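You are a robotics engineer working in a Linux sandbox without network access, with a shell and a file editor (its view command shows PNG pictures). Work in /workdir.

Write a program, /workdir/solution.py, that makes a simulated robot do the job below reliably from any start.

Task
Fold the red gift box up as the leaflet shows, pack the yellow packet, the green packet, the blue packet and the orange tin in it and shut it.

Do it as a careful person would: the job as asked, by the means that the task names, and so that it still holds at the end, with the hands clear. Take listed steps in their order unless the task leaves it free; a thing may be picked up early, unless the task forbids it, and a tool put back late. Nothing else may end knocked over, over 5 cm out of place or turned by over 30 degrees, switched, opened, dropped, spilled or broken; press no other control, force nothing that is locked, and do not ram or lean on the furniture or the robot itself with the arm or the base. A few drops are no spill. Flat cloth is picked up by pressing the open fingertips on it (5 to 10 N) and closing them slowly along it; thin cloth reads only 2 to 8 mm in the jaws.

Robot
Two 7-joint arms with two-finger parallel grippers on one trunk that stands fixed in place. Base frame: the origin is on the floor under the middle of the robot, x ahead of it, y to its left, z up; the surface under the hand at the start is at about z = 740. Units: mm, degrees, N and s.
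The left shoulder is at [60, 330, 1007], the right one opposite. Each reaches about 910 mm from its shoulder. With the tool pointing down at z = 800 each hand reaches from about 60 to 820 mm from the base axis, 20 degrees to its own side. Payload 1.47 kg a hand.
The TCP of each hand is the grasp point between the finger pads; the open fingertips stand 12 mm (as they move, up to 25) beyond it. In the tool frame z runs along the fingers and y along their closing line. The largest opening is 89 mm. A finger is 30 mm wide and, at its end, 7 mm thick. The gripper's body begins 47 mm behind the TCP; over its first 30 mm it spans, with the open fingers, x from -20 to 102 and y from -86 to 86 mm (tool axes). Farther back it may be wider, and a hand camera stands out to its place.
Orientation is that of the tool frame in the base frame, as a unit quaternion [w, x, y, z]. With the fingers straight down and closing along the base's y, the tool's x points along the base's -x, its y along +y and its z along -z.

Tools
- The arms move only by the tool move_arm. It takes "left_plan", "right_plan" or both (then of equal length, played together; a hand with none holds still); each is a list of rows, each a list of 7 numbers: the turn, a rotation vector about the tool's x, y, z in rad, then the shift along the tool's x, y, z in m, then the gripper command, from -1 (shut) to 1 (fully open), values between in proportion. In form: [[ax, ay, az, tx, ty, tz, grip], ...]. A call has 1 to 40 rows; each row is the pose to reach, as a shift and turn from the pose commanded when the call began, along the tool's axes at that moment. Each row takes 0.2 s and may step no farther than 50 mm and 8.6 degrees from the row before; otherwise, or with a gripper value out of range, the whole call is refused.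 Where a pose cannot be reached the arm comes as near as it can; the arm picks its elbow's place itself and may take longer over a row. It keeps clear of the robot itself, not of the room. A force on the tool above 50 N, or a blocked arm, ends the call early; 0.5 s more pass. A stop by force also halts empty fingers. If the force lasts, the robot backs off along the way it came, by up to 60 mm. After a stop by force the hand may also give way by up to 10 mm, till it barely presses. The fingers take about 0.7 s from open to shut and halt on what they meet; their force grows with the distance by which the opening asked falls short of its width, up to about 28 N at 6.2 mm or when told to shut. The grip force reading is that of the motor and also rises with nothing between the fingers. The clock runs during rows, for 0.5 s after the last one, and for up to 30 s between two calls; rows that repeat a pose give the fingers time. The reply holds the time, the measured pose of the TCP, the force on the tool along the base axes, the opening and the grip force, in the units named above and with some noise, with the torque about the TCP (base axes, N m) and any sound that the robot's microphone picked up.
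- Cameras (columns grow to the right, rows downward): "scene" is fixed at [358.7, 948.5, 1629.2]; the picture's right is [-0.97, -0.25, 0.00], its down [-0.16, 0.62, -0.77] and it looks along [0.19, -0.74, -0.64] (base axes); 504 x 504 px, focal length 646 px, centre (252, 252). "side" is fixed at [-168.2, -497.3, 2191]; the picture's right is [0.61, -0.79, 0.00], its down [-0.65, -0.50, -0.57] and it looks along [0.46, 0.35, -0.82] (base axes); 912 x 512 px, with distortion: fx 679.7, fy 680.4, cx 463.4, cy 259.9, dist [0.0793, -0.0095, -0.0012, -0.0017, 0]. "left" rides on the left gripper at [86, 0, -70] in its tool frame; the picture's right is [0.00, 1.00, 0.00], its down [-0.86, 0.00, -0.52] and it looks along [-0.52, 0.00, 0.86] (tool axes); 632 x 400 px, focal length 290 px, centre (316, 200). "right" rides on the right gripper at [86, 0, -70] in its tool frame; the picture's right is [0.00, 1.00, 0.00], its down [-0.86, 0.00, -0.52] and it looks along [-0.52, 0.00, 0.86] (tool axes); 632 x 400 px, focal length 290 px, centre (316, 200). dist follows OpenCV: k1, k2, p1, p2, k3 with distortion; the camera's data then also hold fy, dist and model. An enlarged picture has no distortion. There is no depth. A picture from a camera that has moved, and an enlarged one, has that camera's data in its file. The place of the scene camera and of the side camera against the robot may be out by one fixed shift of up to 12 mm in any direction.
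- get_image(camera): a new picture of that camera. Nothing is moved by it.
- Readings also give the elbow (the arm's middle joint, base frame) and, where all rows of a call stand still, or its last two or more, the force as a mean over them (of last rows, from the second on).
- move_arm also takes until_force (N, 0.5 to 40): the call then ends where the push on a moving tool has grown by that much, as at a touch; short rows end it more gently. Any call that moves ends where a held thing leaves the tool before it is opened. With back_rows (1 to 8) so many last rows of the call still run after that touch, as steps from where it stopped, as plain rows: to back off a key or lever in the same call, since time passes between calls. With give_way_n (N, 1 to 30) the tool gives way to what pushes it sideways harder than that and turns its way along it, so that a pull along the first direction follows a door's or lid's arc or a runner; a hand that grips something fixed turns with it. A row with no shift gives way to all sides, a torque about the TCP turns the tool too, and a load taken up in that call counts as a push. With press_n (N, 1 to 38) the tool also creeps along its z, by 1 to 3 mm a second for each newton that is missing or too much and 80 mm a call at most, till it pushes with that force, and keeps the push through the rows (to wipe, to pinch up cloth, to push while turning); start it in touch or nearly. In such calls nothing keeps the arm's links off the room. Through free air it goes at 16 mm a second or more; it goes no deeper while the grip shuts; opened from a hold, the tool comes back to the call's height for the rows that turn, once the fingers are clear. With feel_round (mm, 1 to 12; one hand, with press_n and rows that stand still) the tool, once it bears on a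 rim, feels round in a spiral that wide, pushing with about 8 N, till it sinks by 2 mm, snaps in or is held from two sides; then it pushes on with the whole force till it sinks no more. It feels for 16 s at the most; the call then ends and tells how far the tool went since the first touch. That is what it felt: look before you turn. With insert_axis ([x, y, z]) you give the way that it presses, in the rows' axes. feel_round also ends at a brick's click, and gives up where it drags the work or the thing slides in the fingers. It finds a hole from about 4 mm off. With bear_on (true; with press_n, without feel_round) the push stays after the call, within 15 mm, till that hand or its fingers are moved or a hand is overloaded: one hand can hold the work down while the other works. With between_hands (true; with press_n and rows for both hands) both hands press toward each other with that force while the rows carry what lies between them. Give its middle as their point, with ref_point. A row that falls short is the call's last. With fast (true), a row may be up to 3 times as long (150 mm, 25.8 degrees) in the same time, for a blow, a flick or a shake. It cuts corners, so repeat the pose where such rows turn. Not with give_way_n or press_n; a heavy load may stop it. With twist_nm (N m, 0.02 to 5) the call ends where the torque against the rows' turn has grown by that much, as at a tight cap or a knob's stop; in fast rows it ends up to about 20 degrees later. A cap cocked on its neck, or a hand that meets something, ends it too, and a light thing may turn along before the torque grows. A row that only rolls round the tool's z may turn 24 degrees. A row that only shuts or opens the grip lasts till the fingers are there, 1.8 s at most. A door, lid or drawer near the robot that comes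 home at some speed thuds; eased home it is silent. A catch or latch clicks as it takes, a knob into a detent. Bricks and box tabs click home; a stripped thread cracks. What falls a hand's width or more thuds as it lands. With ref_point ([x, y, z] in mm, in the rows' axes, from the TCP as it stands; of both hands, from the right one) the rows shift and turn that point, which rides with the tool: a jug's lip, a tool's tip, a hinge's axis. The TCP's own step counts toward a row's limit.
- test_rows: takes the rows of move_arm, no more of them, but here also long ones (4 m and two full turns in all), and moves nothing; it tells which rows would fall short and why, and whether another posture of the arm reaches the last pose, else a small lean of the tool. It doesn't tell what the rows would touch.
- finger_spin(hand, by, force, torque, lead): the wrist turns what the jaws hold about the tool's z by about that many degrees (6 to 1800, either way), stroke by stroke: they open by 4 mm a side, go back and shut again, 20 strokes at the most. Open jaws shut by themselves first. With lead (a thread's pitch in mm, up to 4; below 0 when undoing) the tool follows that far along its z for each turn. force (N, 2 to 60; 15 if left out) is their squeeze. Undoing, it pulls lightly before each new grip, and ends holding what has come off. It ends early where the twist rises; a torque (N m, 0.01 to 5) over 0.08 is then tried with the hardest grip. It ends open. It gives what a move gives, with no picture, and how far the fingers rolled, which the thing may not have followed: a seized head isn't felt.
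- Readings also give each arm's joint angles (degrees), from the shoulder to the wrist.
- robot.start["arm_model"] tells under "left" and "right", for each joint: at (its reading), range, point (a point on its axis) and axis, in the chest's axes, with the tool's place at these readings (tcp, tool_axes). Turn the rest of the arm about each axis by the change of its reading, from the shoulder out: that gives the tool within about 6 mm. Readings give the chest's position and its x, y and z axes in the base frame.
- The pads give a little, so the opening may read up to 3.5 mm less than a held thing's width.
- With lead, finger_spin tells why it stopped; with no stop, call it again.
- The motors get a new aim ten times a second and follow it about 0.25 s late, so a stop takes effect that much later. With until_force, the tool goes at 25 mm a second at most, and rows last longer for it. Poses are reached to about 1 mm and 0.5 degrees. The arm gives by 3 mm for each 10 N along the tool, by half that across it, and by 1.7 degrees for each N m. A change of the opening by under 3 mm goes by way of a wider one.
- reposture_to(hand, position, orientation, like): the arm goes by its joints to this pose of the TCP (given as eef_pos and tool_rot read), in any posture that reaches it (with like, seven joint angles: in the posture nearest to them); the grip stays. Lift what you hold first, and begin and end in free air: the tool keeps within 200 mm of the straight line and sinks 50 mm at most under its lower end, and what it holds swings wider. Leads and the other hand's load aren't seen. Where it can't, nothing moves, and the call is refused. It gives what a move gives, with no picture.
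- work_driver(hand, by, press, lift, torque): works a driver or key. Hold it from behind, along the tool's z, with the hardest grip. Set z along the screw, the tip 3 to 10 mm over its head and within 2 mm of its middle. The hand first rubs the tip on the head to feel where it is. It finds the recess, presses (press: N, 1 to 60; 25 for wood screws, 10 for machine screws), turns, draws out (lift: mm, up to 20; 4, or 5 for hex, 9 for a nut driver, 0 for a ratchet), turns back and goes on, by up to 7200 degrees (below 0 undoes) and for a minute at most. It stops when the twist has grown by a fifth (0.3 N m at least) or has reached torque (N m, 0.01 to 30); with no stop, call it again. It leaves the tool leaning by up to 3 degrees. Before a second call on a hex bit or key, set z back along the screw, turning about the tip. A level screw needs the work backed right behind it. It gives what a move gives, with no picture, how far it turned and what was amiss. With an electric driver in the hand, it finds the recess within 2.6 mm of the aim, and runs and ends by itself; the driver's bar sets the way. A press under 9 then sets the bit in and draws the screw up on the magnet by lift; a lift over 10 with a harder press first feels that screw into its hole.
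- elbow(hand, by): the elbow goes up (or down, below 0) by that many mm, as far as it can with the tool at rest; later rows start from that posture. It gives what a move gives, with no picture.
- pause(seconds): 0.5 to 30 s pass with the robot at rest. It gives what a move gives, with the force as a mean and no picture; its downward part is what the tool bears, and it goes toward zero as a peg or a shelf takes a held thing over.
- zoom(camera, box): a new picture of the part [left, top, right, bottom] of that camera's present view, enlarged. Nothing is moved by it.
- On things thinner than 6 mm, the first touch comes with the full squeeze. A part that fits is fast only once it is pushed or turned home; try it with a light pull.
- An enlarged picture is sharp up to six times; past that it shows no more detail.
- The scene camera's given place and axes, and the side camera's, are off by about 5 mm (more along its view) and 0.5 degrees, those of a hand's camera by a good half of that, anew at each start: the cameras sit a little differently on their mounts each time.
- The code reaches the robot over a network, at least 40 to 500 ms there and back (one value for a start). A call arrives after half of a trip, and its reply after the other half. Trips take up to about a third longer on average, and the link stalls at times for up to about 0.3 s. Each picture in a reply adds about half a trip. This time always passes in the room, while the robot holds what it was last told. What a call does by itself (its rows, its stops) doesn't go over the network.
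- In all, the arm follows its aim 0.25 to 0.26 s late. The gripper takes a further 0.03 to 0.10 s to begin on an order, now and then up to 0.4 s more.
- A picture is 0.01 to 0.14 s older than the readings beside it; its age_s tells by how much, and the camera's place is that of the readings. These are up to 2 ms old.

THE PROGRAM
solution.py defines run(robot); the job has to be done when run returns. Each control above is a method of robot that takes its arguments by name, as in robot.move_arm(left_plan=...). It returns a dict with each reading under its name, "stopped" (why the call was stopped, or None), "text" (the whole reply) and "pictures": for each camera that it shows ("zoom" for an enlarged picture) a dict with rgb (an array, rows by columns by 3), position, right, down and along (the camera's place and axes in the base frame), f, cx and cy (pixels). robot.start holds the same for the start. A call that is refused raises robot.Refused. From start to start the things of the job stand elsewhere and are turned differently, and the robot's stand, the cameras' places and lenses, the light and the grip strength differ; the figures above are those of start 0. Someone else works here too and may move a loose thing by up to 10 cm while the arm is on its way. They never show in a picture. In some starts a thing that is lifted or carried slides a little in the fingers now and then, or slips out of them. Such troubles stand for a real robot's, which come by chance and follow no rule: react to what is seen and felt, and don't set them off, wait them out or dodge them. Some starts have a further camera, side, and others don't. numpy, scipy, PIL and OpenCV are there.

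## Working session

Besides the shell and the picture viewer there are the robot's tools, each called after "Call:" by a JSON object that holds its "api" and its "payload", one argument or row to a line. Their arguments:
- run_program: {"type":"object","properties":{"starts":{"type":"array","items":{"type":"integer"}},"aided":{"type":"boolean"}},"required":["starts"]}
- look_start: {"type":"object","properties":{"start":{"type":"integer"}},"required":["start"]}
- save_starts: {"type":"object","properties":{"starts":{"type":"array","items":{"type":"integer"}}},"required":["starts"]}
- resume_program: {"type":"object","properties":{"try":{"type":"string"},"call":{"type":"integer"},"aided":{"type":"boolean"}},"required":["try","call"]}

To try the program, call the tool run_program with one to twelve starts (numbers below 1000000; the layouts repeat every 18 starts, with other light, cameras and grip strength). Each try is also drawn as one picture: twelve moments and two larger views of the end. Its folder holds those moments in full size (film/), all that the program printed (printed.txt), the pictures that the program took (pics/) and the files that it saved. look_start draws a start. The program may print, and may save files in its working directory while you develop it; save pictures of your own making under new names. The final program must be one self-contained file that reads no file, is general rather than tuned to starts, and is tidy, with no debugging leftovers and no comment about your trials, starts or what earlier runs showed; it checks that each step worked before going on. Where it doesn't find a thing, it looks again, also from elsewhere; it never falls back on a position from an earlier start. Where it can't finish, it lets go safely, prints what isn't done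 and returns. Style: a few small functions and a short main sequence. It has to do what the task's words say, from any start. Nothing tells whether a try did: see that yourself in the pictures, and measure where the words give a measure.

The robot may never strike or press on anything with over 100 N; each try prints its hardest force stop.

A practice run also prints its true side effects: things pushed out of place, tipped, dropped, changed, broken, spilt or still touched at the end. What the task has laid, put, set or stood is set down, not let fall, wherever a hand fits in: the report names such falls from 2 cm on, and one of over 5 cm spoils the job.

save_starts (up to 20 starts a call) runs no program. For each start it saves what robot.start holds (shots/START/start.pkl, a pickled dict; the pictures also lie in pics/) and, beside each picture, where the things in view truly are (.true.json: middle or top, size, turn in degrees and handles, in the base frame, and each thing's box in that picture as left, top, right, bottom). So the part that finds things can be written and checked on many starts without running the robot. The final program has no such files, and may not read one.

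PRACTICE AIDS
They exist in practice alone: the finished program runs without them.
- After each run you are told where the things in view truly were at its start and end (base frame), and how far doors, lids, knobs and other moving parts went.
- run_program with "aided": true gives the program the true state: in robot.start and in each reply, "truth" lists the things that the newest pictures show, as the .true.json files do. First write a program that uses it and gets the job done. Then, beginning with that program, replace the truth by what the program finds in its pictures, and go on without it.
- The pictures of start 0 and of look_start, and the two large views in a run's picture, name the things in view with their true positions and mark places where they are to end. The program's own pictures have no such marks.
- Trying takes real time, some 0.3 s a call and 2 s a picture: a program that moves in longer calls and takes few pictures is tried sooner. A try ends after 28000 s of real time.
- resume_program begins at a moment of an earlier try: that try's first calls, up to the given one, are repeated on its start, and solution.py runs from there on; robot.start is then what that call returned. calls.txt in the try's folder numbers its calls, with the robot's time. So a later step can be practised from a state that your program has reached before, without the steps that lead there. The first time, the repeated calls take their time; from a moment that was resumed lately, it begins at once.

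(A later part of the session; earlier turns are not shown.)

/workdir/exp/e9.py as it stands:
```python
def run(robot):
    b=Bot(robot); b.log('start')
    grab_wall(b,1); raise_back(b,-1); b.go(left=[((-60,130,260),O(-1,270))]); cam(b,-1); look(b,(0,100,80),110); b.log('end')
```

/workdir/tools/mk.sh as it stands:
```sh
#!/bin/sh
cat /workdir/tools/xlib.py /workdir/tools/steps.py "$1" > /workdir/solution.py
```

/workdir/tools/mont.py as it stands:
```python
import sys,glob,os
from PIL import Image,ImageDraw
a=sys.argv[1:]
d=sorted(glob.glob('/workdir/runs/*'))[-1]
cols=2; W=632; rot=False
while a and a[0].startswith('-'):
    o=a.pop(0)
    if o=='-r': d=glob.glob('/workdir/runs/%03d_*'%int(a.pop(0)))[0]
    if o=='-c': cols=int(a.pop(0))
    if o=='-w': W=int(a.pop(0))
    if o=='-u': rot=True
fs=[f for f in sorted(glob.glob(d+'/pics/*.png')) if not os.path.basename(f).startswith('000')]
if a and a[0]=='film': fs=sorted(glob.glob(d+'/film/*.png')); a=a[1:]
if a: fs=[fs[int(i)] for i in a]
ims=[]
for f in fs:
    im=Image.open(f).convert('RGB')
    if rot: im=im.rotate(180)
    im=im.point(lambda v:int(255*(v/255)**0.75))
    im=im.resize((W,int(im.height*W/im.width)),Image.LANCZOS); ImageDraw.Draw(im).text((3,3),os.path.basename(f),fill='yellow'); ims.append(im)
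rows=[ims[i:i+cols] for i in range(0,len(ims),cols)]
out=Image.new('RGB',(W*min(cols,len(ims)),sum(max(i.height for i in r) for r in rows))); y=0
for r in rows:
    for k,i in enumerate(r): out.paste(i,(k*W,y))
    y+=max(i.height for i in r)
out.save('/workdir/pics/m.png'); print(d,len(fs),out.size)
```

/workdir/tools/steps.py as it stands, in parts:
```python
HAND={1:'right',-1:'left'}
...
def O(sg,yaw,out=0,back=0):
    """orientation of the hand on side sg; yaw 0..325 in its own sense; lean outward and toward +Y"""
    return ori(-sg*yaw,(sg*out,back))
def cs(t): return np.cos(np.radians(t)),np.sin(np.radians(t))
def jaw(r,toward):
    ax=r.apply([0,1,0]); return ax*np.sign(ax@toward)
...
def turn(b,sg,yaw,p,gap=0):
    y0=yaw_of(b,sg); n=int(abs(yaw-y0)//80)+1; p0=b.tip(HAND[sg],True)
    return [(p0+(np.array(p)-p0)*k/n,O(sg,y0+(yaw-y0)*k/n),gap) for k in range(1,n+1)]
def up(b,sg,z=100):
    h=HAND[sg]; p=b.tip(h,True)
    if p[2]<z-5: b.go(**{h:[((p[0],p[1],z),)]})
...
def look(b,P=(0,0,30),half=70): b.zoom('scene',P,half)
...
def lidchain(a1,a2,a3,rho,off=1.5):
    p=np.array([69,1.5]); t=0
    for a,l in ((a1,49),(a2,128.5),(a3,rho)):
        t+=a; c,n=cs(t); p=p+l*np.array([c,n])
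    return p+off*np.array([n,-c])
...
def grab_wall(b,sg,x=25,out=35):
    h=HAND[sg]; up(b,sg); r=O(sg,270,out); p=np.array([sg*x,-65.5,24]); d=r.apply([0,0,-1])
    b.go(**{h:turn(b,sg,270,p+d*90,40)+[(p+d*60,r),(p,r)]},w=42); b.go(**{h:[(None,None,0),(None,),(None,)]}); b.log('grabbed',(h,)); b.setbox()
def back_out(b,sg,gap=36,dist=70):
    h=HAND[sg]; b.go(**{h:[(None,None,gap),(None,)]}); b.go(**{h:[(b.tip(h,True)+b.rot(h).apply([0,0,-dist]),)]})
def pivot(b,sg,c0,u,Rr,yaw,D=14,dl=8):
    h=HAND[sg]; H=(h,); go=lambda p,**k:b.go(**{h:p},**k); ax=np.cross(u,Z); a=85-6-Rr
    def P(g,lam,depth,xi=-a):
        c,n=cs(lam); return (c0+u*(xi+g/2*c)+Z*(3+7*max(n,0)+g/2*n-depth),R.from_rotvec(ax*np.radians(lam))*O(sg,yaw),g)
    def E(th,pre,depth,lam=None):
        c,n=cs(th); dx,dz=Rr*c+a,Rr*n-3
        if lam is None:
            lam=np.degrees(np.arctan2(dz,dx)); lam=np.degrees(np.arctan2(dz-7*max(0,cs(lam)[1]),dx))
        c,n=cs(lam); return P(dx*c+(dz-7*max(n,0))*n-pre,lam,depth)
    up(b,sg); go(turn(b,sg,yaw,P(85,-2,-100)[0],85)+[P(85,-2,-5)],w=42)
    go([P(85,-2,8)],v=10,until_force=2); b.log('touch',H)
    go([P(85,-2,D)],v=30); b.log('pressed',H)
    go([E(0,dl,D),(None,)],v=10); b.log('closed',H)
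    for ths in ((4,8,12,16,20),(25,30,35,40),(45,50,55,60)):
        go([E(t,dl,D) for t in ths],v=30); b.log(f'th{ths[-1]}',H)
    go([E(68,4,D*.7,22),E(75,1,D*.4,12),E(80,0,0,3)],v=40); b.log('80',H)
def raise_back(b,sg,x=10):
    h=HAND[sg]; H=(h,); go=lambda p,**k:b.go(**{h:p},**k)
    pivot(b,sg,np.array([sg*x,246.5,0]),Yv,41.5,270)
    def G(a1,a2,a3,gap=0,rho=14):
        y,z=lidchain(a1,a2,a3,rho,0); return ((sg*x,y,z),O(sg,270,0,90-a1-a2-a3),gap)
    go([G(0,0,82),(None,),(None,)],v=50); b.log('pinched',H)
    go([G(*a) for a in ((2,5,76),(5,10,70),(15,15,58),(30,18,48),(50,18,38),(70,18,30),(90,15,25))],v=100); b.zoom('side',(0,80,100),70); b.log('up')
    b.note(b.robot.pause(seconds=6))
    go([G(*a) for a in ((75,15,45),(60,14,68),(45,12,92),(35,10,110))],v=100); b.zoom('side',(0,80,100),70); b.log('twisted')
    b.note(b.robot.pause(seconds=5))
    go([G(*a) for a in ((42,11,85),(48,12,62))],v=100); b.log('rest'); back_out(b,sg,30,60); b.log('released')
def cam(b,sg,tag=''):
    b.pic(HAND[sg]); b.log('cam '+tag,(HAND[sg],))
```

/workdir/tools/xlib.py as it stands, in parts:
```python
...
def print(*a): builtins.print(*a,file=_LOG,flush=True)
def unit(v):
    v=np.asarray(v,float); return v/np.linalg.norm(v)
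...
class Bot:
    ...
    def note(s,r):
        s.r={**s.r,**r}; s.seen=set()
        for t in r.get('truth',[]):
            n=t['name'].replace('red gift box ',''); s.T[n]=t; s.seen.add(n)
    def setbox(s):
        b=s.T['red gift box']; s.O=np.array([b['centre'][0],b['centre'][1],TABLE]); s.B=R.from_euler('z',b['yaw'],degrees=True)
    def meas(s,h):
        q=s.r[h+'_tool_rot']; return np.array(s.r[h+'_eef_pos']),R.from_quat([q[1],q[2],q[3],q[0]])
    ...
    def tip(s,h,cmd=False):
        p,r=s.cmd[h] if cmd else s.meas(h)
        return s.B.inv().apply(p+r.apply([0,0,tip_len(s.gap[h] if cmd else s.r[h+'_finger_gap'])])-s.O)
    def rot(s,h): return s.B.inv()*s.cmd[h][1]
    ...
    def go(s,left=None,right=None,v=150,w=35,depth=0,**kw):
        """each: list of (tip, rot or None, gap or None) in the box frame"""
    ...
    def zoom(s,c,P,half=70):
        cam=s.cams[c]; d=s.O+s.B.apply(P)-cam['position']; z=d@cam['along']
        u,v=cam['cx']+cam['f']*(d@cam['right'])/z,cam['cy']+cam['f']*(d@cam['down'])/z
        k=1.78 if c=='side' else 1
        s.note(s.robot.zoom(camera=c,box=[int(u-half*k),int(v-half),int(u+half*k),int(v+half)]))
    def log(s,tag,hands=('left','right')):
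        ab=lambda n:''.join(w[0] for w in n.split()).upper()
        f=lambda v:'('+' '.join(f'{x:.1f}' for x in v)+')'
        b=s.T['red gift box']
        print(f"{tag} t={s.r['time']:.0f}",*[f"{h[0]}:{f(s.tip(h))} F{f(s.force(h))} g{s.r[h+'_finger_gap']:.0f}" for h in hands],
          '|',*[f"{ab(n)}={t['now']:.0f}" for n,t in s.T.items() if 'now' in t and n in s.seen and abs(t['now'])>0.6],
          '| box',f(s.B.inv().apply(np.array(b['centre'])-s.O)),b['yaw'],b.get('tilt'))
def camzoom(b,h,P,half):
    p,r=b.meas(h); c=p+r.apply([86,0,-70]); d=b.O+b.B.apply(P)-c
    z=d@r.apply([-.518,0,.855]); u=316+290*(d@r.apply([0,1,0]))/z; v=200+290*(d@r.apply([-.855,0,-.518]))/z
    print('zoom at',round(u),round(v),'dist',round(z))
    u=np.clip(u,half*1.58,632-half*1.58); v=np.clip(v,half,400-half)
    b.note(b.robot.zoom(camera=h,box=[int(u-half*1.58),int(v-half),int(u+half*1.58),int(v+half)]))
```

```bash
cd /workdir; sed -i 's/| box (-\*0.0 -\*0.0 1.0)\/|\//| box (-*0.0 -*0.0 1.0)\/|\/; s\/ \\(RBE\\|LBE\\|RS\\|LS\\|RFE\\|LFE\\|FW\\)=\\(8[6-9]\\|9[01]\\)\/\/g/' tools/lg; cat tools/lg; tools/lg; python tools/mont.py -c 2 -w 500 2 3 4 5
```

```text
#!/bin/sh
d=$(ls -d /workdir/runs/* | tail -${1:-1} | head -1); echo $d; grep -v '! touch' $d/log.txt | sed 's/ [LR]BE=-1//g; s/| box (-*0.0 -*0.0 1.0)/|/; s/ \(RBE\|LBE\|RS\|LS\|RFE\|LFE\|FW\)=\(8[6-9]\|9[01]\)//g'; tail -5 $d/printed.txt; tail -1 $d/calls.txt; date +%T
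/workdir/runs/033_start0
start t=334 l:(-168.7 -20.4 148.6) F(-0.3 -0.1 -0.3) g85 r:(76.5 103.4 102.4) F(-0.2 0.1 -0.3) g0 | WT=77 | -90.0 0
grabbed t=339 r:(23.9 -66.3 21.9) F(0.8 -0.8 1.8) g10 | WT=77 IW=103 | box (0.0 0.0 2.0) -90.0 0
touch t=345 l:(-11.5 252.2 1.5) F(0.2 -0.2 0.4) g85 | WT=77 IW=104 | box (0.0 0.0 2.0) -90.0 0
pressed t=347 l:(-11.5 254.2 1.0) F(-2.2 -4.8 17.1) g89 | WT=77 IW=104 | box (0.0 0.0 2.0) -90.0 0
closed t=348 l:(-10.7 250.2 1.4) F(0.9 0.3 14.8) g74 | WT=77 IW=104 | box (0.0 1.0 2.0) -90.0 0
th20 t=350 l:(-10.5 248.7 7.6) F(-0.5 5.2 13.6) g72 | WT=77 IW=104 LF=18 | box (0.0 0.0 2.0) -90.0 0
th40 t=352 l:(-10.1 246.5 13.6) F(-1.6 6.9 12.5) g67 | WT=77 IW=104 LF=35 | box (-0.0 -1.0 2.0) -90.0 0
   ! stopped in row 4 (left hand): the held thing left the tool; the commanded pose is now the measured one
th60 t=355 l:(-10.2 234.3 6.7) F(-1.0 -0.3 3.7) g59 | WT=77 IW=104 LF=18 | box (-1.0 -4.0 2.0) -90.0 0
80 t=357 l:(-9.8 230.8 5.1) F(-1.3 -0.3 1.5) g44 | WT=77 IW=104 LF=12 | box (-1.0 -4.0 2.0) -90.0 0
pinched t=358 l:(-8.9 248.4 15.6) F(-0.3 -0.3 0.8) g0 | WT=77 IW=104 LF=14 | box (-1.0 -4.0 2.0) -90.0 0
up t=363 l:(-10.2 27.9 187.5) F(-0.1 -0.6 -0.8) g0 r:(23.3 -70.1 21.8) F(0.7 0.7 0.0) g10 | WT=76 IW=104 | box (-1.0 -4.0 2.0) -90.0 0
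twisted t=373 l:(-10.8 186.7 125.4) F(-0.5 0.2 -0.4) g0 r:(23.2 -69.9 21.9) F(-0.1 -0.2 0.6) g10 | WT=76 IW=104 | box (-1.0 -4.0 2.0) -90.0 0
rest t=380 l:(-10.3 159.7 161.5) F(0.3 0.9 -0.4) g0 r:(23.2 -69.9 21.9) F(-0.5 -0.6 0.2) g10 | WT=76 IW=104 | box (-1.0 -4.0 2.0) -90.0 0
released t=383 l:(-9.3 128.7 211.4) F(0.4 0.3 -0.9) g30 r:(23.3 -69.8 21.9) F(0.1 -0.4 0.0) g10 | WT=76 IW=104 | box (-1.0 -4.0 2.0) -90.0 0
cam  t=385 l:(-60.2 130.5 259.6) F(-0.1 -0.4 0.5) g30 | WT=76 IW=104 | box (-1.0 -4.0 2.0) -90.0 0
end t=385 l:(-60.2 130.5 259.6) F(-0.1 -0.4 0.5) g30 r:(23.3 -70.0 21.9) F(-0.4 -1.2 0.0) g10 | WT=76 IW=104 | box (-1.0 -4.0 2.0) -90.0 0
158 384.9 s zoom
18:45:31
/workdir/runs/033_start0 4 (1000, 781)
```

View /workdir/pics/m.png

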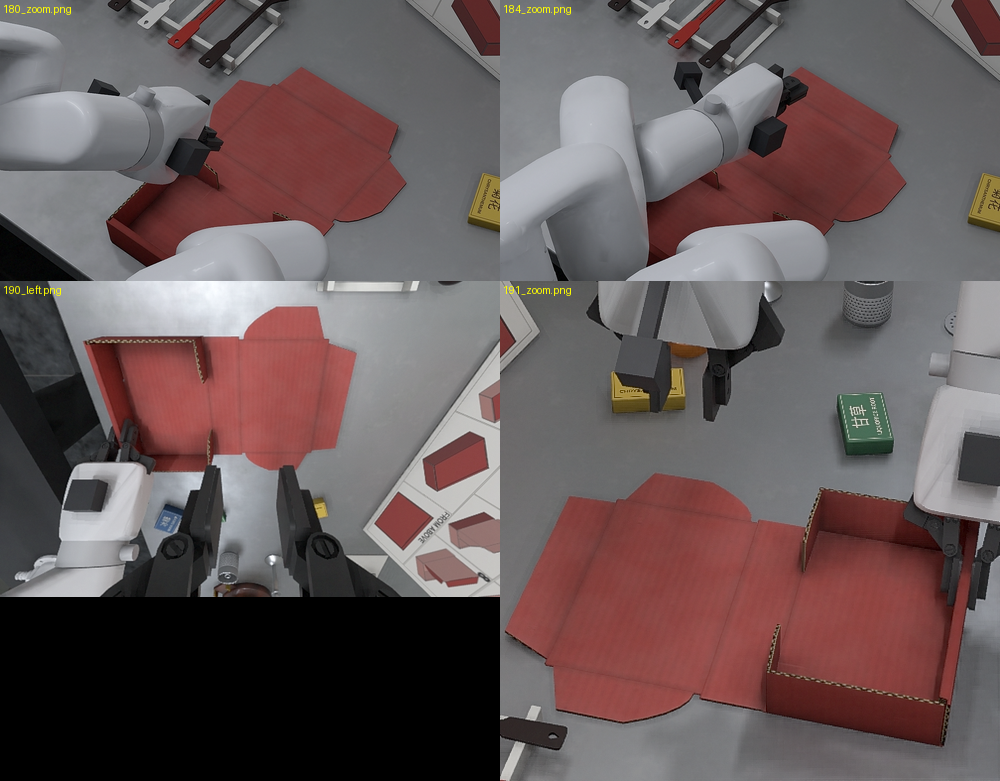

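```bash
cd /workdir; python - <<'E'
s=open('/workdir/tools/steps.py').read()
a=s.index("def pivot("); b=s.index('def raise_back(')
s=s[:a]+'''def pivot(b,sg,c0,u,Rr,yaw,D=14,dl=8):
    h=HAND[sg]; H=(h,); go=lambda p,**k:b.go(**{h:p},**k); ax=np.cross(u,Z); a=85-6-Rr
    def P(g,lam,depth,xi=-a):
        c,n=cs(lam); return (c0+u*(xi+g/2*c)+Z*(3+7*max(n,0)+g/2*n-depth),R.from_rotvec(ax*np.radians(lam))*O(sg,yaw),g)
    def E(th,pre,depth,s=1.5):
        c,n=cs(th); dx,dz=Rr*c+a+1.5*n,Rr*n-1.5; lam=0
        for k in range(5): e=dz-7*max(0,cs(lam)[1]); lam=np.degrees(np.arctan2(e,dx)-np.arcsin(s/np.hypot(e,dx)))
        c,n=cs(lam); return P(dx*c+e*n-pre,lam,depth)
    up(b,sg); go(turn(b,sg,yaw,P(85,-2,-100)[0],85)+[P(85,-2,-5)],w=42)
    go([P(85,-2,8)],v=10,until_force=2)
    go([P(85,-2,D)],v=30); go([E(0,dl,D),(None,)],v=10); b.log('closed',H)
    go([E(t,dl,D) for t in range(4,37,4)],v=30); b.log('th36',H)
    go([E(t,dl,D) for t in range(30,11,-6)]+[P(85,2,D),P(85,-1,D)],v=30); b.log('open',H)
    go([E(10,dl-1,D,8),(None,)],v=10); b.log('closed',H)
    for ths in ((15,20,25,30,35,40),(45,50,55,60),(65,70,75,80)):
        go([E(t,np.interp(t,[30,70],[dl-1,2]),np.interp(t,[60,80],[D,3]),np.interp(t,[35,55,80],[8,13,27])) for t in ths],v=30); b.log(f'th{ths[-1]}',H)
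'''+s[b:]
s=s.replace("    go([G(0,0,82),(None,),(None,)],v=50)","    b.setbox(); go([G(0,0,82),(None,),(None,)],v=50)")
open('/workdir/tools/steps.py','w').write(s)
E
tools/mk.sh exp/e9.py
```

```text
(no output)
```

Call:
{"api": "resume_program", "payload": {
  "try": "029_start0",
  "call": 132,
  "aided": true
}}

```text
start 0: the program ran to its end; ended at 390 s after 28 calls; force stops 0; side effects: gift front is still touched; gift inner is still touched; picture: runs/034_start0/film.png
truly, at the start (base frame, mm): red gift box middle [554.0, 146.0, 741.0], turned -91.0 degrees; yellow packet middle [700.0, -90.0, 749.0], turned -161.0 degrees; red gift box inside top [556.0, 146.0, 743.0], turned -91.0 degrees; green packet middle [490.0, -92.0, 749.0], turned -72.0 degrees; blue packet middle [393.0, -120.0, 749.0], turned 62.0 degrees; orange tin middle [686.0, -182.0, 749.0], turned 95.0 degrees; herb basket middle [519.0, -275.0, 767.0], turned 90.0 degrees; spreader disc middle [414.0, -280.0, 748.0], turned 90.0 degrees; red gift box right front ear middle [457.0, 21.0, 741.0], turned to -0.0 degrees (shut 90.0, open 0.0); riser stem middle [634.0, -285.0, 822.0], turned 90.0 degrees; red gift box right side middle [552.0, 20.0, 741.0], turned to 0.0 degrees (shut 90.0, open 0.0); red gift box left front ear middle [461.0, 273.0, 741.0], turned to -0.0 degrees (shut 90.0, open 0.0); red gift box wall top middle [433.0, 148.0, 741.0], turned to -0.0 degrees (shut 90.0, open 0.0); red gift box front wall middle [460.0, 147.0, 741.0], turned to -0.0 degrees (shut 90.0, open 0.0); red gift box inner wall middle [405.0, 148.0, 741.0], turned to -0.0 degrees (shut 90.0, open 0.0); red tea plaque middle [384.0, -390.0, 766.0], turned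 -90.0 degrees
truly, at the end (base frame, mm): red gift box middle [440.0, 152.0, 742.0], turned -90.0 degrees; yellow packet middle [700.0, -90.0, 749.0], turned -161.0 degrees; red gift box inside top [442.0, 152.0, 743.0], turned -90.0 degrees; green packet middle [490.0, -92.0, 749.0], turned -72.0 degrees; blue packet middle [393.0, -120.0, 749.0], turned 62.0 degrees; orange tin middle [686.0, -182.0, 749.0], turned 95.0 degrees; red gift box right front ear middle [374.0, 79.0, 767.0], turned to 89.6 degrees (shut 90.0, open 0.0); red gift box wall top middle [374.0, 152.0, 791.0], turned to 76.2 degrees (shut 90.0, open 0.0); red gift box inner wall middle [377.0, 152.0, 768.0], turned to 104.1 degrees (shut 90.0, open 0.0); red gift box front wall middle [371.0, 152.0, 766.0], turned to 89.9 degrees (shut 90.0, open 0.0); red gift box right side middle [440.0, 50.0, 766.0], turned to 88.7 degrees (shut 90.0, open 0.0); red gift box left front ear middle [374.0, 224.0, 767.0], turned to 89.6 degrees (shut 90.0, open 0.0); red gift box right back ear middle [507.0, 77.0, 767.0], turned to 87.6 degrees (shut 90.0, open 0.0); red gift box left side middle [440.0, 254.0, 766.0], turned to 88.7 degrees (shut 90.0, open 0.0); red gift box back wall middle [534.0, 152.0, 742.0], turned to 0.0 degrees (shut 90.0, open 0.0); red gift box left back ear middle [507.0, 226.0, 767.0], turned to 86.3 degrees (shut 90.0, open 0.0)
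truly, parts that move: red gift box right front ear turns from 90 (shut) to 0 (open) degrees: -0 at the start, -0 to 89.6 on the way, 89.6 at the end; red gift box right side turns from 90 (shut) to 0 (open) degrees: 0 at the start, 0 to 88.8 on the way, 88.7 at the end; red gift box left front ear turns from 90 (shut) to 0 (open) degrees: -0 at the start, -0 to 89.6 on the way, 89.6 at the end; red gift box wall top turns from 90 (shut) to 0 (open) degrees: -0 at the start, -0 to 77 on the way, 76.2 at the end; red gift box front wall turns from 90 (shut) to 0 (open) degrees: -0 at the start, -0 to 90 on the way, 89.9 at the end; red gift box inner wall turns from 90 (shut) to 0 (open) degrees: -0 at the start, -0 to 104.1 on the way, 104.1 at the end; red gift box right back ear turns from 90 (shut) to 0 (open) degrees: 87.7 at the start, 87.6 to 87.7 on the way, 87.6 at the end; red gift box back wall turns from 90 (shut) to 0 (open) degrees: 0 at the start, 0 to 0.1 on the way, 0 at the end
```

```bash
cd /workdir; tools/lg; python tools/mont.py -c 2 -w 500 2 3 4 5
```

```text
/workdir/runs/034_start0
start t=334 l:(-168.7 -20.4 148.6) F(-0.3 -0.1 -0.3) g85 r:(76.5 103.4 102.4) F(-0.2 0.1 -0.3) g0 | WT=77 | -90.0 0
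grabbed t=339 r:(23.9 -66.3 21.9) F(0.5 -0.6 1.0) g10 | WT=77 IW=103 | box (0.0 0.0 2.0) -90.0 0
closed t=348 l:(-10.6 250.3 1.5) F(0.6 1.8 14.2) g74 | WT=77 IW=104 | box (0.0 1.0 2.0) -90.0 0
th36 t=351 l:(-10.1 246.8 12.0) F(-1.0 5.8 12.6) g69 | WT=77 IW=104 LF=31 | box (-0.0 -1.0 2.0) -90.0 0
open t=354 l:(-8.8 253.6 -0.4) F(-0.1 -2.5 13.3) g88 | WT=77 IW=104 LF=10 | box (0.0 2.0 2.0) -90.0 0
closed t=355 l:(-9.1 250.4 1.1) F(0.3 4.3 13.0) g74 | WT=77 IW=104 LF=10 | box (0.0 0.0 2.0) -90.0 0
th40 t=358 l:(-9.3 247.3 9.0) F(-0.2 3.9 11.3) g70 | WT=77 IW=104 LF=33 | box (-0.0 -1.0 2.0) -90.0 0
   ! stopped in row 4 (left hand): the held thing left the tool; the commanded pose is now the measured one
th60 t=360 l:(-10.0 238.0 -0.0) F(-1.7 -1.5 5.1) g64 | WT=76 IW=104 LF=10 | box (-0.0 -3.0 2.0) -90.0 0
th80 t=362 l:(-10.1 233.2 5.1) F(-0.1 0.7 1.5) g52 | WT=76 IW=104 LF=11 | box (-1.0 -3.0 2.0) -90.0 0
pinched t=363 l:(-10.2 246.7 13.7) F(-0.0 -0.5 -0.3) g0 | WT=76 IW=104 LF=11 | box (0.0 0.0 2.0) -90.0 0
up t=368 l:(-8.3 25.2 185.9) F(0.3 0.5 -0.5) g0 r:(25.0 -65.8 21.8) F(0.1 0.5 0.4) g10 | WT=76 IW=104 | box (0.0 0.0 2.0) -90.0 0
twisted t=378 l:(-11.2 187.7 123.2) F(-0.2 0.7 -0.1) g0 r:(25.1 -65.8 21.9) F(0.0 0.1 0.2) g10 | WT=76 IW=104 | box (0.0 0.0 2.0) -90.0 0
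rest t=385 l:(-9.2 158.7 160.3) F(0.5 0.6 0.0) g0 r:(25.0 -65.9 21.9) F(1.0 -0.8 0.3) g10 | WT=76 IW=104 | box (0.0 0.0 2.0) -90.0 0
released t=388 l:(-10.4 128.2 210.4) F(0.3 -0.4 -0.3) g30 r:(25.0 -65.8 21.9) F(-0.3 0.0 -0.3) g10 | WT=76 IW=104 | box (0.0 0.0 2.0) -90.0 0
cam  t=390 l:(-58.4 131.2 259.2) F(0.1 0.7 0.1) g30 | WT=76 IW=104 | box (0.0 0.0 2.0) -90.0 0
end t=390 l:(-58.4 131.2 259.2) F(0.1 0.7 0.1) g30 r:(25.2 -65.8 21.9) F(0.6 0.5 0.8) g10 | WT=76 IW=104 | box (0.0 0.0 2.0) -90.0 0
160 390.0 s zoom
18:48:26
/workdir/runs/034_start0 4 (1000, 781)
```

View /workdir/pics/m.png

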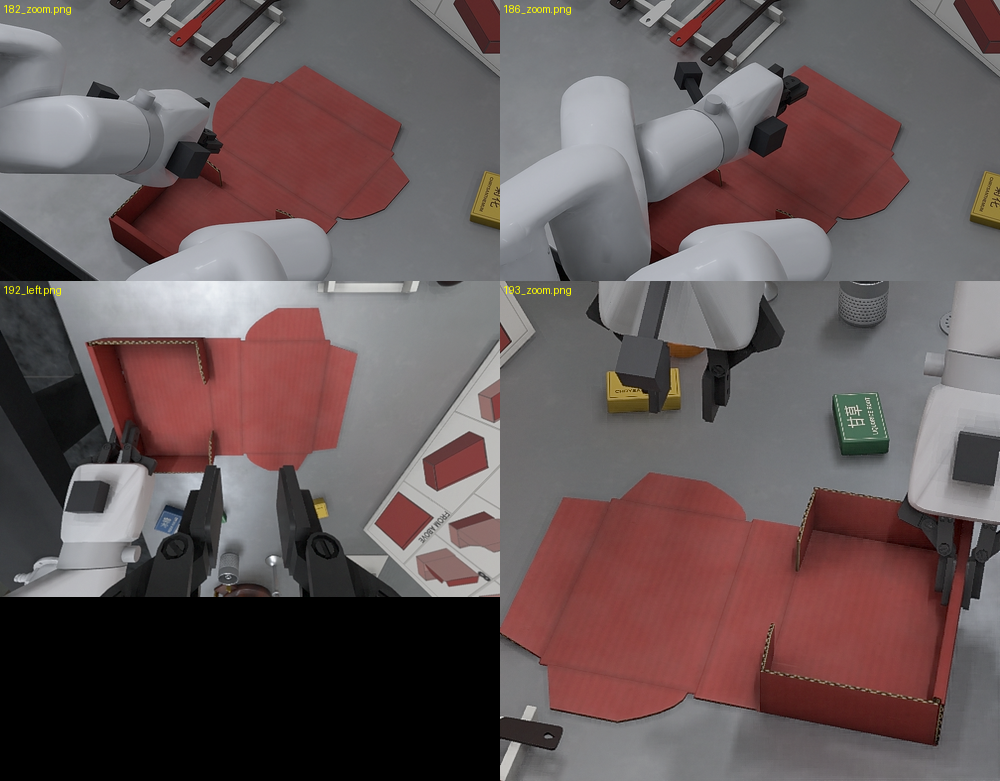

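```bash
cd /workdir; python - <<'E'
s=open('/workdir/tools/steps.py').read()
s=s.replace("for ths in ((15,20,25,30,35,40),(45,50,55,60),(65,70,75,80)):","for ths in ((15,20,25,30,35,40),(45,),(50,),(55,),(60,)):")
s=s.replace("""for t in ths],v=30); b.log(f'th{ths[-1]}',H)
""","""for t in ths],v=30); b.log(f'th{ths[-1]}',H)
        print('  axis',b.B.inv().apply(b.meas(h)[1].apply([0,0,-57.3])),'cmd',b.rot(h).apply([0,0,-57.3]),b.tip(h,True),b.gap[h],b.r[h+'_gripper_force'],b.r[h+'_torque']); camzoom(b,h,b.tip(h),130)
""")
open('/workdir/tools/steps.py','w').write(s)
E
cat > exp/e9.py <<'E'
def run(robot):
    b=Bot(robot); b.log('start')
    grab_wall(b,1); pivot(b,-1,np.array([-10,246.5,0]),Yv,41.5,270)
E
tools/mk.sh exp/e9.py
```

```text
(no output)
```

Call:
{"api": "resume_program", "payload": {
  "try": "029_start0",
  "call": 132,
  "aided": true
}}

```text
start 0: the program ran to its end; ended at 364 s after 22 calls; force stops 0; side effects: gift front is still touched; gift inner is still touched; gift lid is still touched; gift flap is still touched; picture: runs/035_start0/film.png
truly, at the start (base frame, mm): red gift box middle [554.0, 146.0, 741.0], turned -91.0 degrees; yellow packet middle [700.0, -90.0, 749.0], turned -161.0 degrees; red gift box inside top [556.0, 146.0, 743.0], turned -91.0 degrees; green packet middle [490.0, -92.0, 749.0], turned -72.0 degrees; blue packet middle [393.0, -120.0, 749.0], turned 62.0 degrees; orange tin middle [686.0, -182.0, 749.0], turned 95.0 degrees; herb basket middle [519.0, -275.0, 767.0], turned 90.0 degrees; spreader disc middle [414.0, -280.0, 748.0], turned 90.0 degrees; red gift box right front ear middle [457.0, 21.0, 741.0], turned to -0.0 degrees (shut 90.0, open 0.0); riser stem middle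 [634.0, -285.0, 822.0], turned 90.0 degrees; red gift box right side middle [552.0, 20.0, 741.0], turned to 0.0 degrees (shut 90.0, open 0.0); red gift box left front ear middle [461.0, 273.0, 741.0], turned to -0.0 degrees (shut 90.0, open 0.0); red gift box wall top middle [433.0, 148.0, 741.0], turned to -0.0 degrees (shut 90.0, open 0.0); red gift box front wall middle [460.0, 147.0, 741.0], turned to -0.0 degrees (shut 90.0, open 0.0); red gift box inner wall middle [405.0, 148.0, 741.0], turned to -0.0 degrees (shut 90.0, open 0.0); red tea plaque middle [384.0, -390.0, 766.0], turned -90.0 degrees
truly, at the end (base frame, mm): red gift box middle [438.0, 152.0, 742.0], turned -90.0 degrees; yellow packet middle [700.0, -90.0, 749.0], turned -161.0 degrees; red gift box inside top [440.0, 152.0, 743.0], turned -90.0 degrees; green packet middle [490.0, -92.0, 749.0], turned -72.0 degrees; blue packet middle [393.0, -120.0, 749.0], turned 62.0 degrees; orange tin middle [686.0, -182.0, 749.0], turned 95.0 degrees; red gift box lid flap middle [704.0, 152.0, 745.0], turned to 11.3 degrees (shut 90.0, open 0.0); red gift box right front ear middle [372.0, 79.0, 767.0], turned to 89.6 degrees (shut 90.0, open 0.0); red gift box wall top middle [372.0, 152.0, 791.0], turned to 76.4 degrees (shut 90.0, open 0.0); red gift box inner wall middle [375.0, 152.0, 768.0], turned to 104.0 degrees (shut 90.0, open 0.0); red gift box front wall middle [369.0, 152.0, 766.0], turned to 89.9 degrees (shut 90.0, open 0.0); red gift box lid middle [620.0, 152.0, 741.0], turned to -0.0 degrees (shut 90.0, open 0.0); red gift box right side middle [438.0, 50.0, 766.0], turned to 88.8 degrees (shut 90.0, open 0.0); red gift box left front ear middle [372.0, 225.0, 767.0], turned to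 89.6 degrees (shut 90.0, open 0.0); red gift box left lid wing middle [623.0, 267.0, 742.0], turned to 0.1 degrees (shut 90.0, open 0.0); red gift box right lid wing middle [623.0, 37.0, 742.0], turned to 0.1 degrees (shut 90.0, open 0.0)
truly, parts that move: red gift box right front ear turns from 90 (shut) to 0 (open) degrees: -0 at the start, -0 to 89.8 on the way, 89.6 at the end; red gift box right side turns from 90 (shut) to 0 (open) degrees: 0 at the start, 0 to 88.8 on the way, 88.8 at the end; red gift box left front ear turns from 90 (shut) to 0 (open) degrees: -0 at the start, -0 to 89.8 on the way, 89.6 at the end; red gift box wall top turns from 90 (shut) to 0 (open) degrees: -0 at the start, -0 to 77 on the way, 76.4 at the end; red gift box front wall turns from 90 (shut) to 0 (open) degrees: -0 at the start, -0 to 90.3 on the way, 89.9 at the end; red gift box inner wall turns from 90 (shut) to 0 (open) degrees: -0 at the start, -0 to 104 on the way, 104 at the end; red gift box right back ear turns from 90 (shut) to 0 (open) degrees: 87.7 at the start, 87.6 to 87.7 on the way, 87.6 at the end; red gift box back wall turns from 90 (shut) to 0 (open) degrees: 0 at the start, 0 to 0 on the way, -0 at the end
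```

```bash
cd /workdir; tools/lg | tail -22; python tools/mont.py -u -c 2 -w 600 2 3 4 6
```

```text
closed t=349 l:(-10.8 250.8 1.5) F(0.7 1.2 15.4) g74 | WT=77 IW=104 | box (0.0 1.0 2.0) -90.0 0
th36 t=352 l:(-10.5 247.4 12.6) F(-0.9 5.4 13.2) g69 | WT=77 IW=104 LF=32 | box (0.0 0.0 2.0) -90.0 0
open t=354 l:(-10.6 254.4 -1.3) F(-0.0 -0.6 10.9) g88 | WT=76 IW=104 LF=9 | box (0.0 2.0 2.0) -90.0 0
closed t=356 l:(-10.4 251.3 0.8) F(-0.4 3.1 13.5) g73 | WT=76 IW=104 LF=9 | box (0.0 1.0 2.0) -90.0 0
th40 t=358 l:(-10.5 247.8 8.2) F(0.3 6.9 8.6) g70 | WT=76 IW=104 LF=31 | box (-0.0 -2.0 1.0) -90.0 0
  axis [  0.  -11.9  56. ] cmd [  0.  -11.5  56.1] [-10.  242.2  -2.8] 67.84019686193065 8.3 [0.0, 0.22, -0.04]
zoom at 316 267 dist 120
th45 t=359 l:(-10.7 247.5 8.5) F(-0.7 6.8 8.2) g69 | WT=76 IW=104 LF=33 | box (-0.0 -2.0 2.0) -90.0 0
  axis [  0.1 -13.4  55.7] cmd [ -0.  -12.8  55.9] [-10.  241.6  -2. ] 66.92960096579458 8.0 [0.04, 0.16, 0.06]
zoom at 316 266 dist 120
th50 t=360 l:(-11.2 247.3 8.6) F(0.2 9.8 5.5) g67 | WT=76 IW=104 LF=33 | box (-1.0 -3.0 1.0) -90.0 0
  axis [  0.2 -14.9  55.3] cmd [  0.  -14.   55.6] [-10.  240.9  -1.2] 65.8284962468932 4.5 [0.02, -0.01, 0.1]
zoom at 316 265 dist 121
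   ! stopped in row 1 (left hand): the held thing left the tool; the commanded pose is now the measured one
th55 t=363 l:(-10.3 240.6 1.9) F(-0.6 -2.4 4.1) g66 | WT=76 IW=104 LF=12 | box (-1.0 -4.0 2.0) -90.0 0
  axis [ -0.3 -15.3  55.2] cmd [  0.  -15.2  55.3] [-10.  240.1  -0.6] 64.53716253597123 2.0 [0.0, 0.08, -0.02]
zoom at 316 265 dist 121
th60 t=364 l:(-10.2 241.0 1.5) F(-0.3 -0.1 3.9) g63 | WT=76 IW=104 LF=11 | box (-1.0 -4.0 2.0) -90.0 0
  axis [ -0.2 -15.4  55.2] cmd [  0.  -15.1  55.3] [-10.  239.3  -0.9] 62.77437430784036 0.7 [0.05, 0.05, -0.06]
zoom at 316 264 dist 122
154 364.4 s zoom
18:50:52
/workdir/runs/035_start0 4 (1200, 758)
```

View /workdir/pics/m.png

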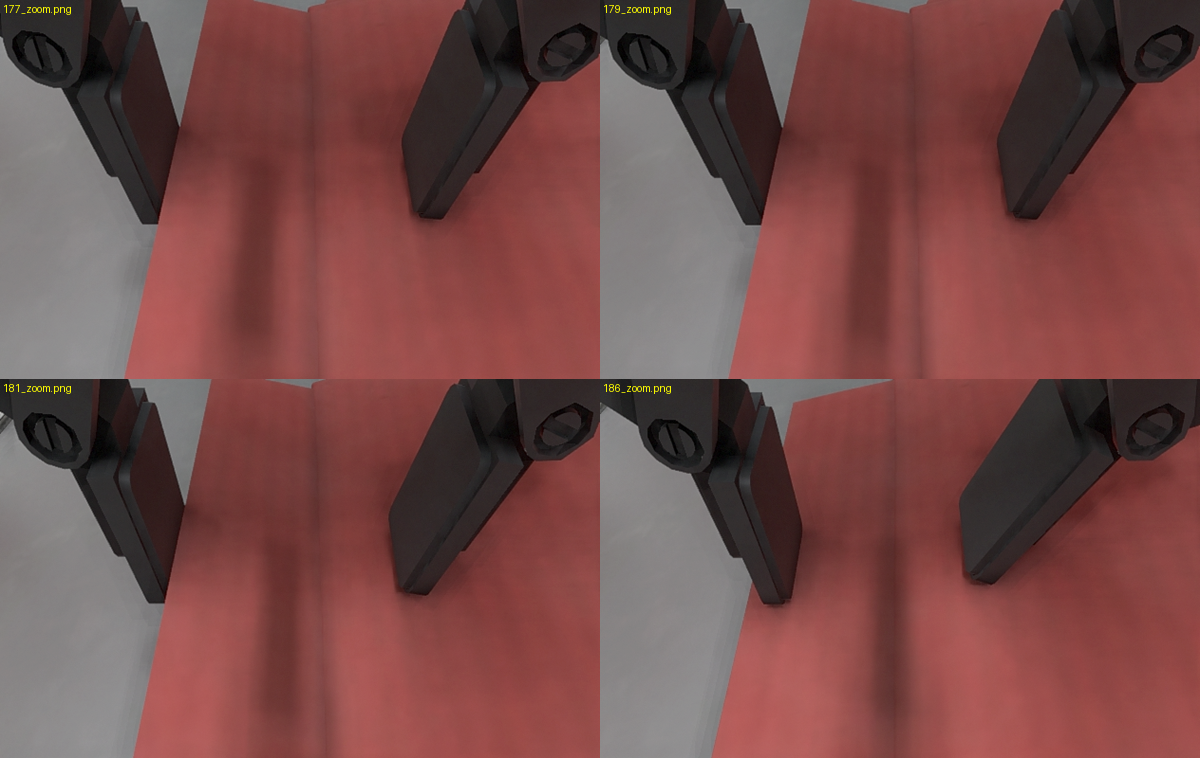

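```bash
cd /workdir
python - <<'E'
s=open('/workdir/tools/steps.py').read()
a=s.index("    for ths in ((15,20,25,30,35,40)"); b=s.index('def raise_back(')
s=s[:a]+'''    go([E(t,dl+(t-10)*.15,D,8) for t in (15,20,25,30)],v=30); b.log('th30',H)
    def F(th):
        c,n=cs(th); pre=np.interp(th,[30,50,80],[13,11,5]); lam=np.interp(th,[30,80],[9,0]); g=np.interp(th,[30,80],[68,40]); s=np.interp(th,[55,80],[8,26])
        r=R.from_rotvec(ax*np.radians(lam))*O(sg,yaw)
        return (c0+u*(Rr*c+1.5*n-pre)+Z*(1.5+Rr*n-1.5*c)+r.apply([0,0,s])-jaw(r,u)*g/2,r,g)
    for ths in ((30,35,40,45),(50,55,60),(65,70,75,80)):
        go([F(t) for t in ths],v=30); b.log(f'th{ths[-1]}',H)
'''+s[b:]
s=s.replace("((2,5,76),(5,10,70),(15,15,58),(30,18,48),(50,18,38),(70,18,30),(90,15,25))","((1,8,74),(4,16,65),(12,24,52),(28,28,40),(50,28,30),(70,28,22),(90,28,15))")
s=s.replace("((75,15,45),(60,14,68),(45,12,92),(35,10,110))","((75,26,35),(60,24,58),(45,22,82),(28,20,108))").replace("((42,11,85),(48,12,62))","((38,18,85),(47,16,60))")
open('/workdir/tools/steps.py','w').write(s)
E
cat > exp/e9.py <<'E'
def run(robot):
    b=Bot(robot); b.log('start')
    grab_wall(b,1); raise_back(b,-1); b.go(left=[((-60,130,260),O(-1,270))]); cam(b,-1); look(b,(0,100,80),110); b.log('end')
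E
tools/mk.sh exp/e9.py
```

```text
(no output)
```

Call:
{"api": "resume_program", "payload": {
  "try": "029_start0",
  "call": 132,
  "aided": true
}}

```text
start 0: the program ran to its end; ended at 392 s after 28 calls; force stops 0; side effects: gift front is still touched; gift inner is still touched; picture: runs/036_start0/film.png
truly, at the start (base frame, mm): red gift box middle [554.0, 146.0, 741.0], turned -91.0 degrees; yellow packet middle [700.0, -90.0, 749.0], turned -161.0 degrees; red gift box inside top [556.0, 146.0, 743.0], turned -91.0 degrees; green packet middle [490.0, -92.0, 749.0], turned -72.0 degrees; blue packet middle [393.0, -120.0, 749.0], turned 62.0 degrees; orange tin middle [686.0, -182.0, 749.0], turned 95.0 degrees; herb basket middle [519.0, -275.0, 767.0], turned 90.0 degrees; spreader disc middle [414.0, -280.0, 748.0], turned 90.0 degrees; red gift box right front ear middle [457.0, 21.0, 741.0], turned to -0.0 degrees (shut 90.0, open 0.0); riser stem middle [634.0, -285.0, 822.0], turned 90.0 degrees; red gift box right side middle [552.0, 20.0, 741.0], turned to 0.0 degrees (shut 90.0, open 0.0); red gift box left front ear middle [461.0, 273.0, 741.0], turned to -0.0 degrees (shut 90.0, open 0.0); red gift box wall top middle [433.0, 148.0, 741.0], turned to -0.0 degrees (shut 90.0, open 0.0); red gift box front wall middle [460.0, 147.0, 741.0], turned to -0.0 degrees (shut 90.0, open 0.0); red gift box inner wall middle [405.0, 148.0, 741.0], turned to -0.0 degrees (shut 90.0, open 0.0); red tea plaque middle [384.0, -390.0, 766.0], turned -90.0 degrees
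truly, at the end (base frame, mm): red gift box middle [443.0, 151.0, 742.0], turned -90.0 degrees; yellow packet middle [700.0, -90.0, 749.0], turned -161.0 degrees; red gift box inside top [445.0, 151.0, 743.0], turned -90.0 degrees; green packet middle [490.0, -92.0, 749.0], turned -72.0 degrees; blue packet middle [393.0, -120.0, 749.0], turned 62.0 degrees; orange tin middle [686.0, -182.0, 749.0], turned 95.0 degrees; red gift box right front ear middle [377.0, 78.0, 767.0], turned to 89.6 degrees (shut 90.0, open 0.0); red gift box wall top middle [377.0, 151.0, 791.0], turned to 75.7 degrees (shut 90.0, open 0.0); red gift box inner wall middle [381.0, 151.0, 768.0], turned to 104.6 degrees (shut 90.0, open 0.0); red gift box front wall middle [374.0, 151.0, 766.0], turned to 89.8 degrees (shut 90.0, open 0.0); red gift box right side middle [443.0, 49.0, 766.0], turned to 88.7 degrees (shut 90.0, open 0.0); red gift box left front ear middle [377.0, 224.0, 767.0], turned to 89.6 degrees (shut 90.0, open 0.0); red gift box right back ear middle [510.0, 77.0, 767.0], turned to 87.7 degrees (shut 90.0, open 0.0); red gift box lid flap middle [605.0, 151.0, 901.0], turned to 57.3 degrees (shut 90.0, open 0.0); red gift box left side middle [443.0, 253.0, 766.0], turned to 88.7 degrees (shut 90.0, open 0.0); red gift box back wall middle [532.0, 151.0, 757.0], turned to 38.6 degrees (shut 90.0, open 0.0)
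truly, parts that move: red gift box right front ear turns from 90 (shut) to 0 (open) degrees: -0 at the start, -0 to 90 on the way, 89.6 at the end; red gift box right side turns from 90 (shut) to 0 (open) degrees: 0 at the start, 0 to 88.8 on the way, 88.7 at the end; red gift box left front ear turns from 90 (shut) to 0 (open) degrees: -0 at the start, -0 to 90 on the way, 89.6 at the end; red gift box wall top turns from 90 (shut) to 0 (open) degrees: -0 at the start, -0 to 77 on the way, 75.7 at the end; red gift box front wall turns from 90 (shut) to 0 (open) degrees: -0 at the start, -0 to 90.5 on the way, 89.8 at the end; red gift box inner wall turns from 90 (shut) to 0 (open) degrees: -0 at the start, -0 to 104.6 on the way, 104.6 at the end; red gift box right back ear turns from 90 (shut) to 0 (open) degrees: 87.7 at the start, 87.5 to 89.4 on the way, 87.7 at the end; red gift box back wall turns from 90 (shut) to 0 (open) degrees: 0 at the start, 0 to 87.5 on the way, 38.6 at the end
```

```bash
cd /workdir; tools/lg | tail -22; python tools/mont.py -c 2 -w 500 2 3 4 5
```

```text
/workdir/runs/036_start0
start t=334 l:(-168.7 -20.4 148.6) F(-0.3 -0.1 -0.3) g85 r:(76.5 103.4 102.4) F(-0.2 0.1 -0.3) g0 | WT=77 | -90.0 0
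grabbed t=339 r:(23.9 -66.0 21.9) F(-0.5 -0.5 0.4) g10 | WT=77 IW=103 | box (0.0 0.0 2.0) -90.0 0
closed t=349 l:(-10.2 250.7 1.5) F(0.4 2.6 15.2) g74 | WT=77 IW=104 | box (0.0 1.0 2.0) -90.0 0
th36 t=352 l:(-10.2 247.1 11.4) F(-1.4 5.9 10.4) g70 | WT=77 IW=104 LF=30 | box (-0.0 -1.0 2.0) -90.0 0
open t=354 l:(-10.0 253.3 -0.6) F(0.9 -2.6 12.0) g88 | WT=77 IW=104 LF=9 | box (1.0 2.0 2.0) -90.0 0
closed t=356 l:(-10.2 250.4 0.9) F(-0.4 3.8 13.0) g73 | WT=77 IW=104 LF=9 | box (0.0 0.0 2.0) -90.0 0
th30 t=358 l:(-10.5 248.1 7.9) F(0.4 7.4 9.9) g67 | WT=77 IW=104 LF=28 | box (-0.0 -2.0 2.0) -90.0 0
th45 t=360 l:(-13.4 241.7 23.1) F(-2.3 7.7 1.2) g61 | L=3 WT=77 IW=104 LF=36 | box (-2.0 -7.0 1.0) -90.0 0
th60 t=362 l:(-12.7 238.3 27.5) F(-1.0 5.8 2.1) g52 | WT=76 IW=104 LF=58 | box (-1.0 -5.0 1.0) -90.0 0
th80 t=363 l:(-11.6 233.0 20.0) F(-0.2 4.1 2.5) g40 | WT=76 IW=104 LF=76 | box (-1.0 -5.0 1.0) -90.0 0
pinched t=364 l:(-10.3 250.6 18.2) F(0.1 1.6 3.8) g3 | WT=76 IW=104 LF=82 | box (0.0 2.0 1.0) -90.0 0
up t=369 l:(-11.5 -2.1 177.3) F(2.9 2.2 -1.9) g3 r:(23.0 -61.6 23.0) F(-2.8 -1.2 3.4) g10 | BW=87 L=33 WT=76 IW=104 LF=12 | box (-1.0 5.0 4.0) -90.0 2
twisted t=379 l:(-12.1 185.1 124.7) F(1.3 1.8 1.9) g3 r:(24.0 -62.0 22.3) F(-1.5 -2.2 0.6) g10 | L=30 WT=76 IW=104 LF=105 | box (0.0 4.0 2.0) -89.0 0
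rest t=387 l:(-10.7 154.0 164.0) F(2.6 -0.3 0.4) g3 r:(24.1 -60.9 21.8) F(-2.1 0.0 0.4) g10 | L=26 WT=76 IW=105 LF=57 | box (0.0 5.0 2.0) -90.0 0
released t=390 l:(-9.4 122.7 213.2) F(0.4 -0.4 -0.2) g30 r:(24.8 -60.8 21.7) F(-0.1 0.4 0.0) g10 | L=22 WT=76 IW=105 LF=57 | box (1.0 5.0 2.0) -90.0 0
cam  t=391 l:(-61.4 130.2 261.2) F(-0.3 -0.5 -1.0) g30 | BW=39 WT=76 IW=105 LF=57 | box (1.0 5.0 2.0) -90.0 0
end t=391 l:(-61.4 130.2 261.2) F(-0.3 -0.5 -1.0) g30 r:(24.8 -60.5 21.7) F(0.3 0.7 0.5) g10 | BW=39 WT=76 IW=105 LF=57 | box (1.0 5.0 2.0) -90.0 0
160 391.5 s zoom
18:55:32
/workdir/runs/036_start0 4 (1000, 781)
```

View /workdir/pics/m.png

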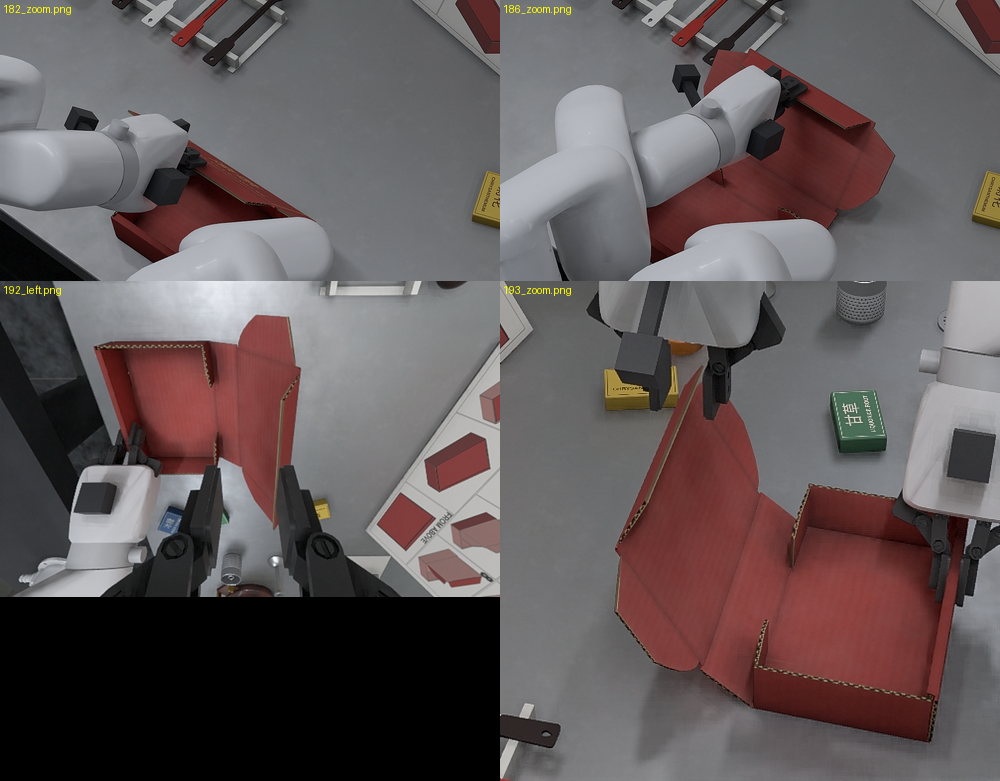

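```bash
cd /workdir
cat >> tools/steps.py <<'E'
def lidframe(a1,a2):
    """top crease, up and inward axes of the lid"""
    y,z=lidchain(a1,a2,0,0,0); c,n=cs(a1+a2); return np.array([0,y,z]),np.array([0,c,n]),np.array([0,-n,c])
def inlid(sg,a,out,yaw=270):
    return R.from_rotvec([np.radians(a-90),0,0])*O(sg,yaw,out)
def pinch_top(b,sg,rest=(39,22),end=(52,26),x=42):
    h=HAND[sg]; H=(h,); go=lambda p,**k:b.go(**{h:p},**k)
    def Q(k,s,n,gap):
        a1,a2=np.array(rest)+k*(np.array(end)-rest); K,es,en=lidframe(a1,a2); r=inlid(sg,a1+a2+4*(1-k),12)
        return (K+[sg*x,0,0]+es*s+en*n-jaw(r,en)*gap/2,r,gap)
    go([Q(0,60,20,44),Q(0,25,20,44)]); b.log('over',H)
    go([Q(.15,10,24,44),Q(.4,-3,26,42)],v=40); b.log('95',H)
    go([Q(.8,-16,24,34),Q(1,-25,19,24)],v=40); b.log('140',H)
    go([Q(1,-25,1.5,0),(None,),(None,)],v=40); b.log('pinched',H)
def held_lid(b,sg,depth=25):
    h=HAND[sg]; p=b.tip(h); r=b.B.inv()*b.meas(h)[1]; en=jaw(r,[0,-1,0]); ex=np.array([1,0,0.]); ex=unit(ex-en*(ex@en)); es=np.cross(ex,en); es*=np.sign(es[2])
    return p-ex*p[0]+es*depth-en*1.5,ex,es,en
def sweep_wing(b,sg,top=168,dwell=6):
    h=HAND[sg]; go=lambda p,**k:b.go(**{h:p},**k); K,ex,es,en=held_lid(b,-sg); a=np.degrees(np.arctan2(es[2],es[1])); r=inlid(sg,a,45,90)
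    print('lid',K,a,np.degrees(ex[1]))
    def P(t,w=30,k=13.5,lead=5):
        c,n=cs(t); u=sg*ex*c+en*n; m=sg*ex*n-en*c
        return (K+sg*97*ex-58*es+w*u+(k-lead)*m,r,0)
    p=P(0,90,25,0)[0]; go(turn(b,sg,90,p+[0,-40,90])+[(p,r),P(0,34,25,0)],w=42)
    for ths in ((0,15,30,45),(60,75,90),(105,120,135),(150,top)):
        go([P(t,np.interp(t,[30,90],[34,30])) for t in ths],v=50); b.log(f'wing {ths[-1]}')
    b.zoom('side',(0,100,100),70); b.log('top'); b.note(b.robot.pause(seconds=dwell))
    go([P(t,lead=0) for t in range(150,74,-15)]+[P(75,40,40)],v=80); b.log('wing done')
E
cat > exp/e9.py <<'E'
def run(robot):
    b=Bot(robot); b.log('start')
    pinch_top(b,-1); back_out(b,1); b.log('free'); sweep_wing(b,1); look(b,(0,100,80),110); b.log('end')
E
tools/mk.sh exp/e9.py; tail -5 runs/036_start0/calls.txt
```

```text
156 388.4 s move_arm
157 389.5 s move_arm
158 391.2 s move_arm
159 391.3 s get_image
160 391.5 s zoom
```

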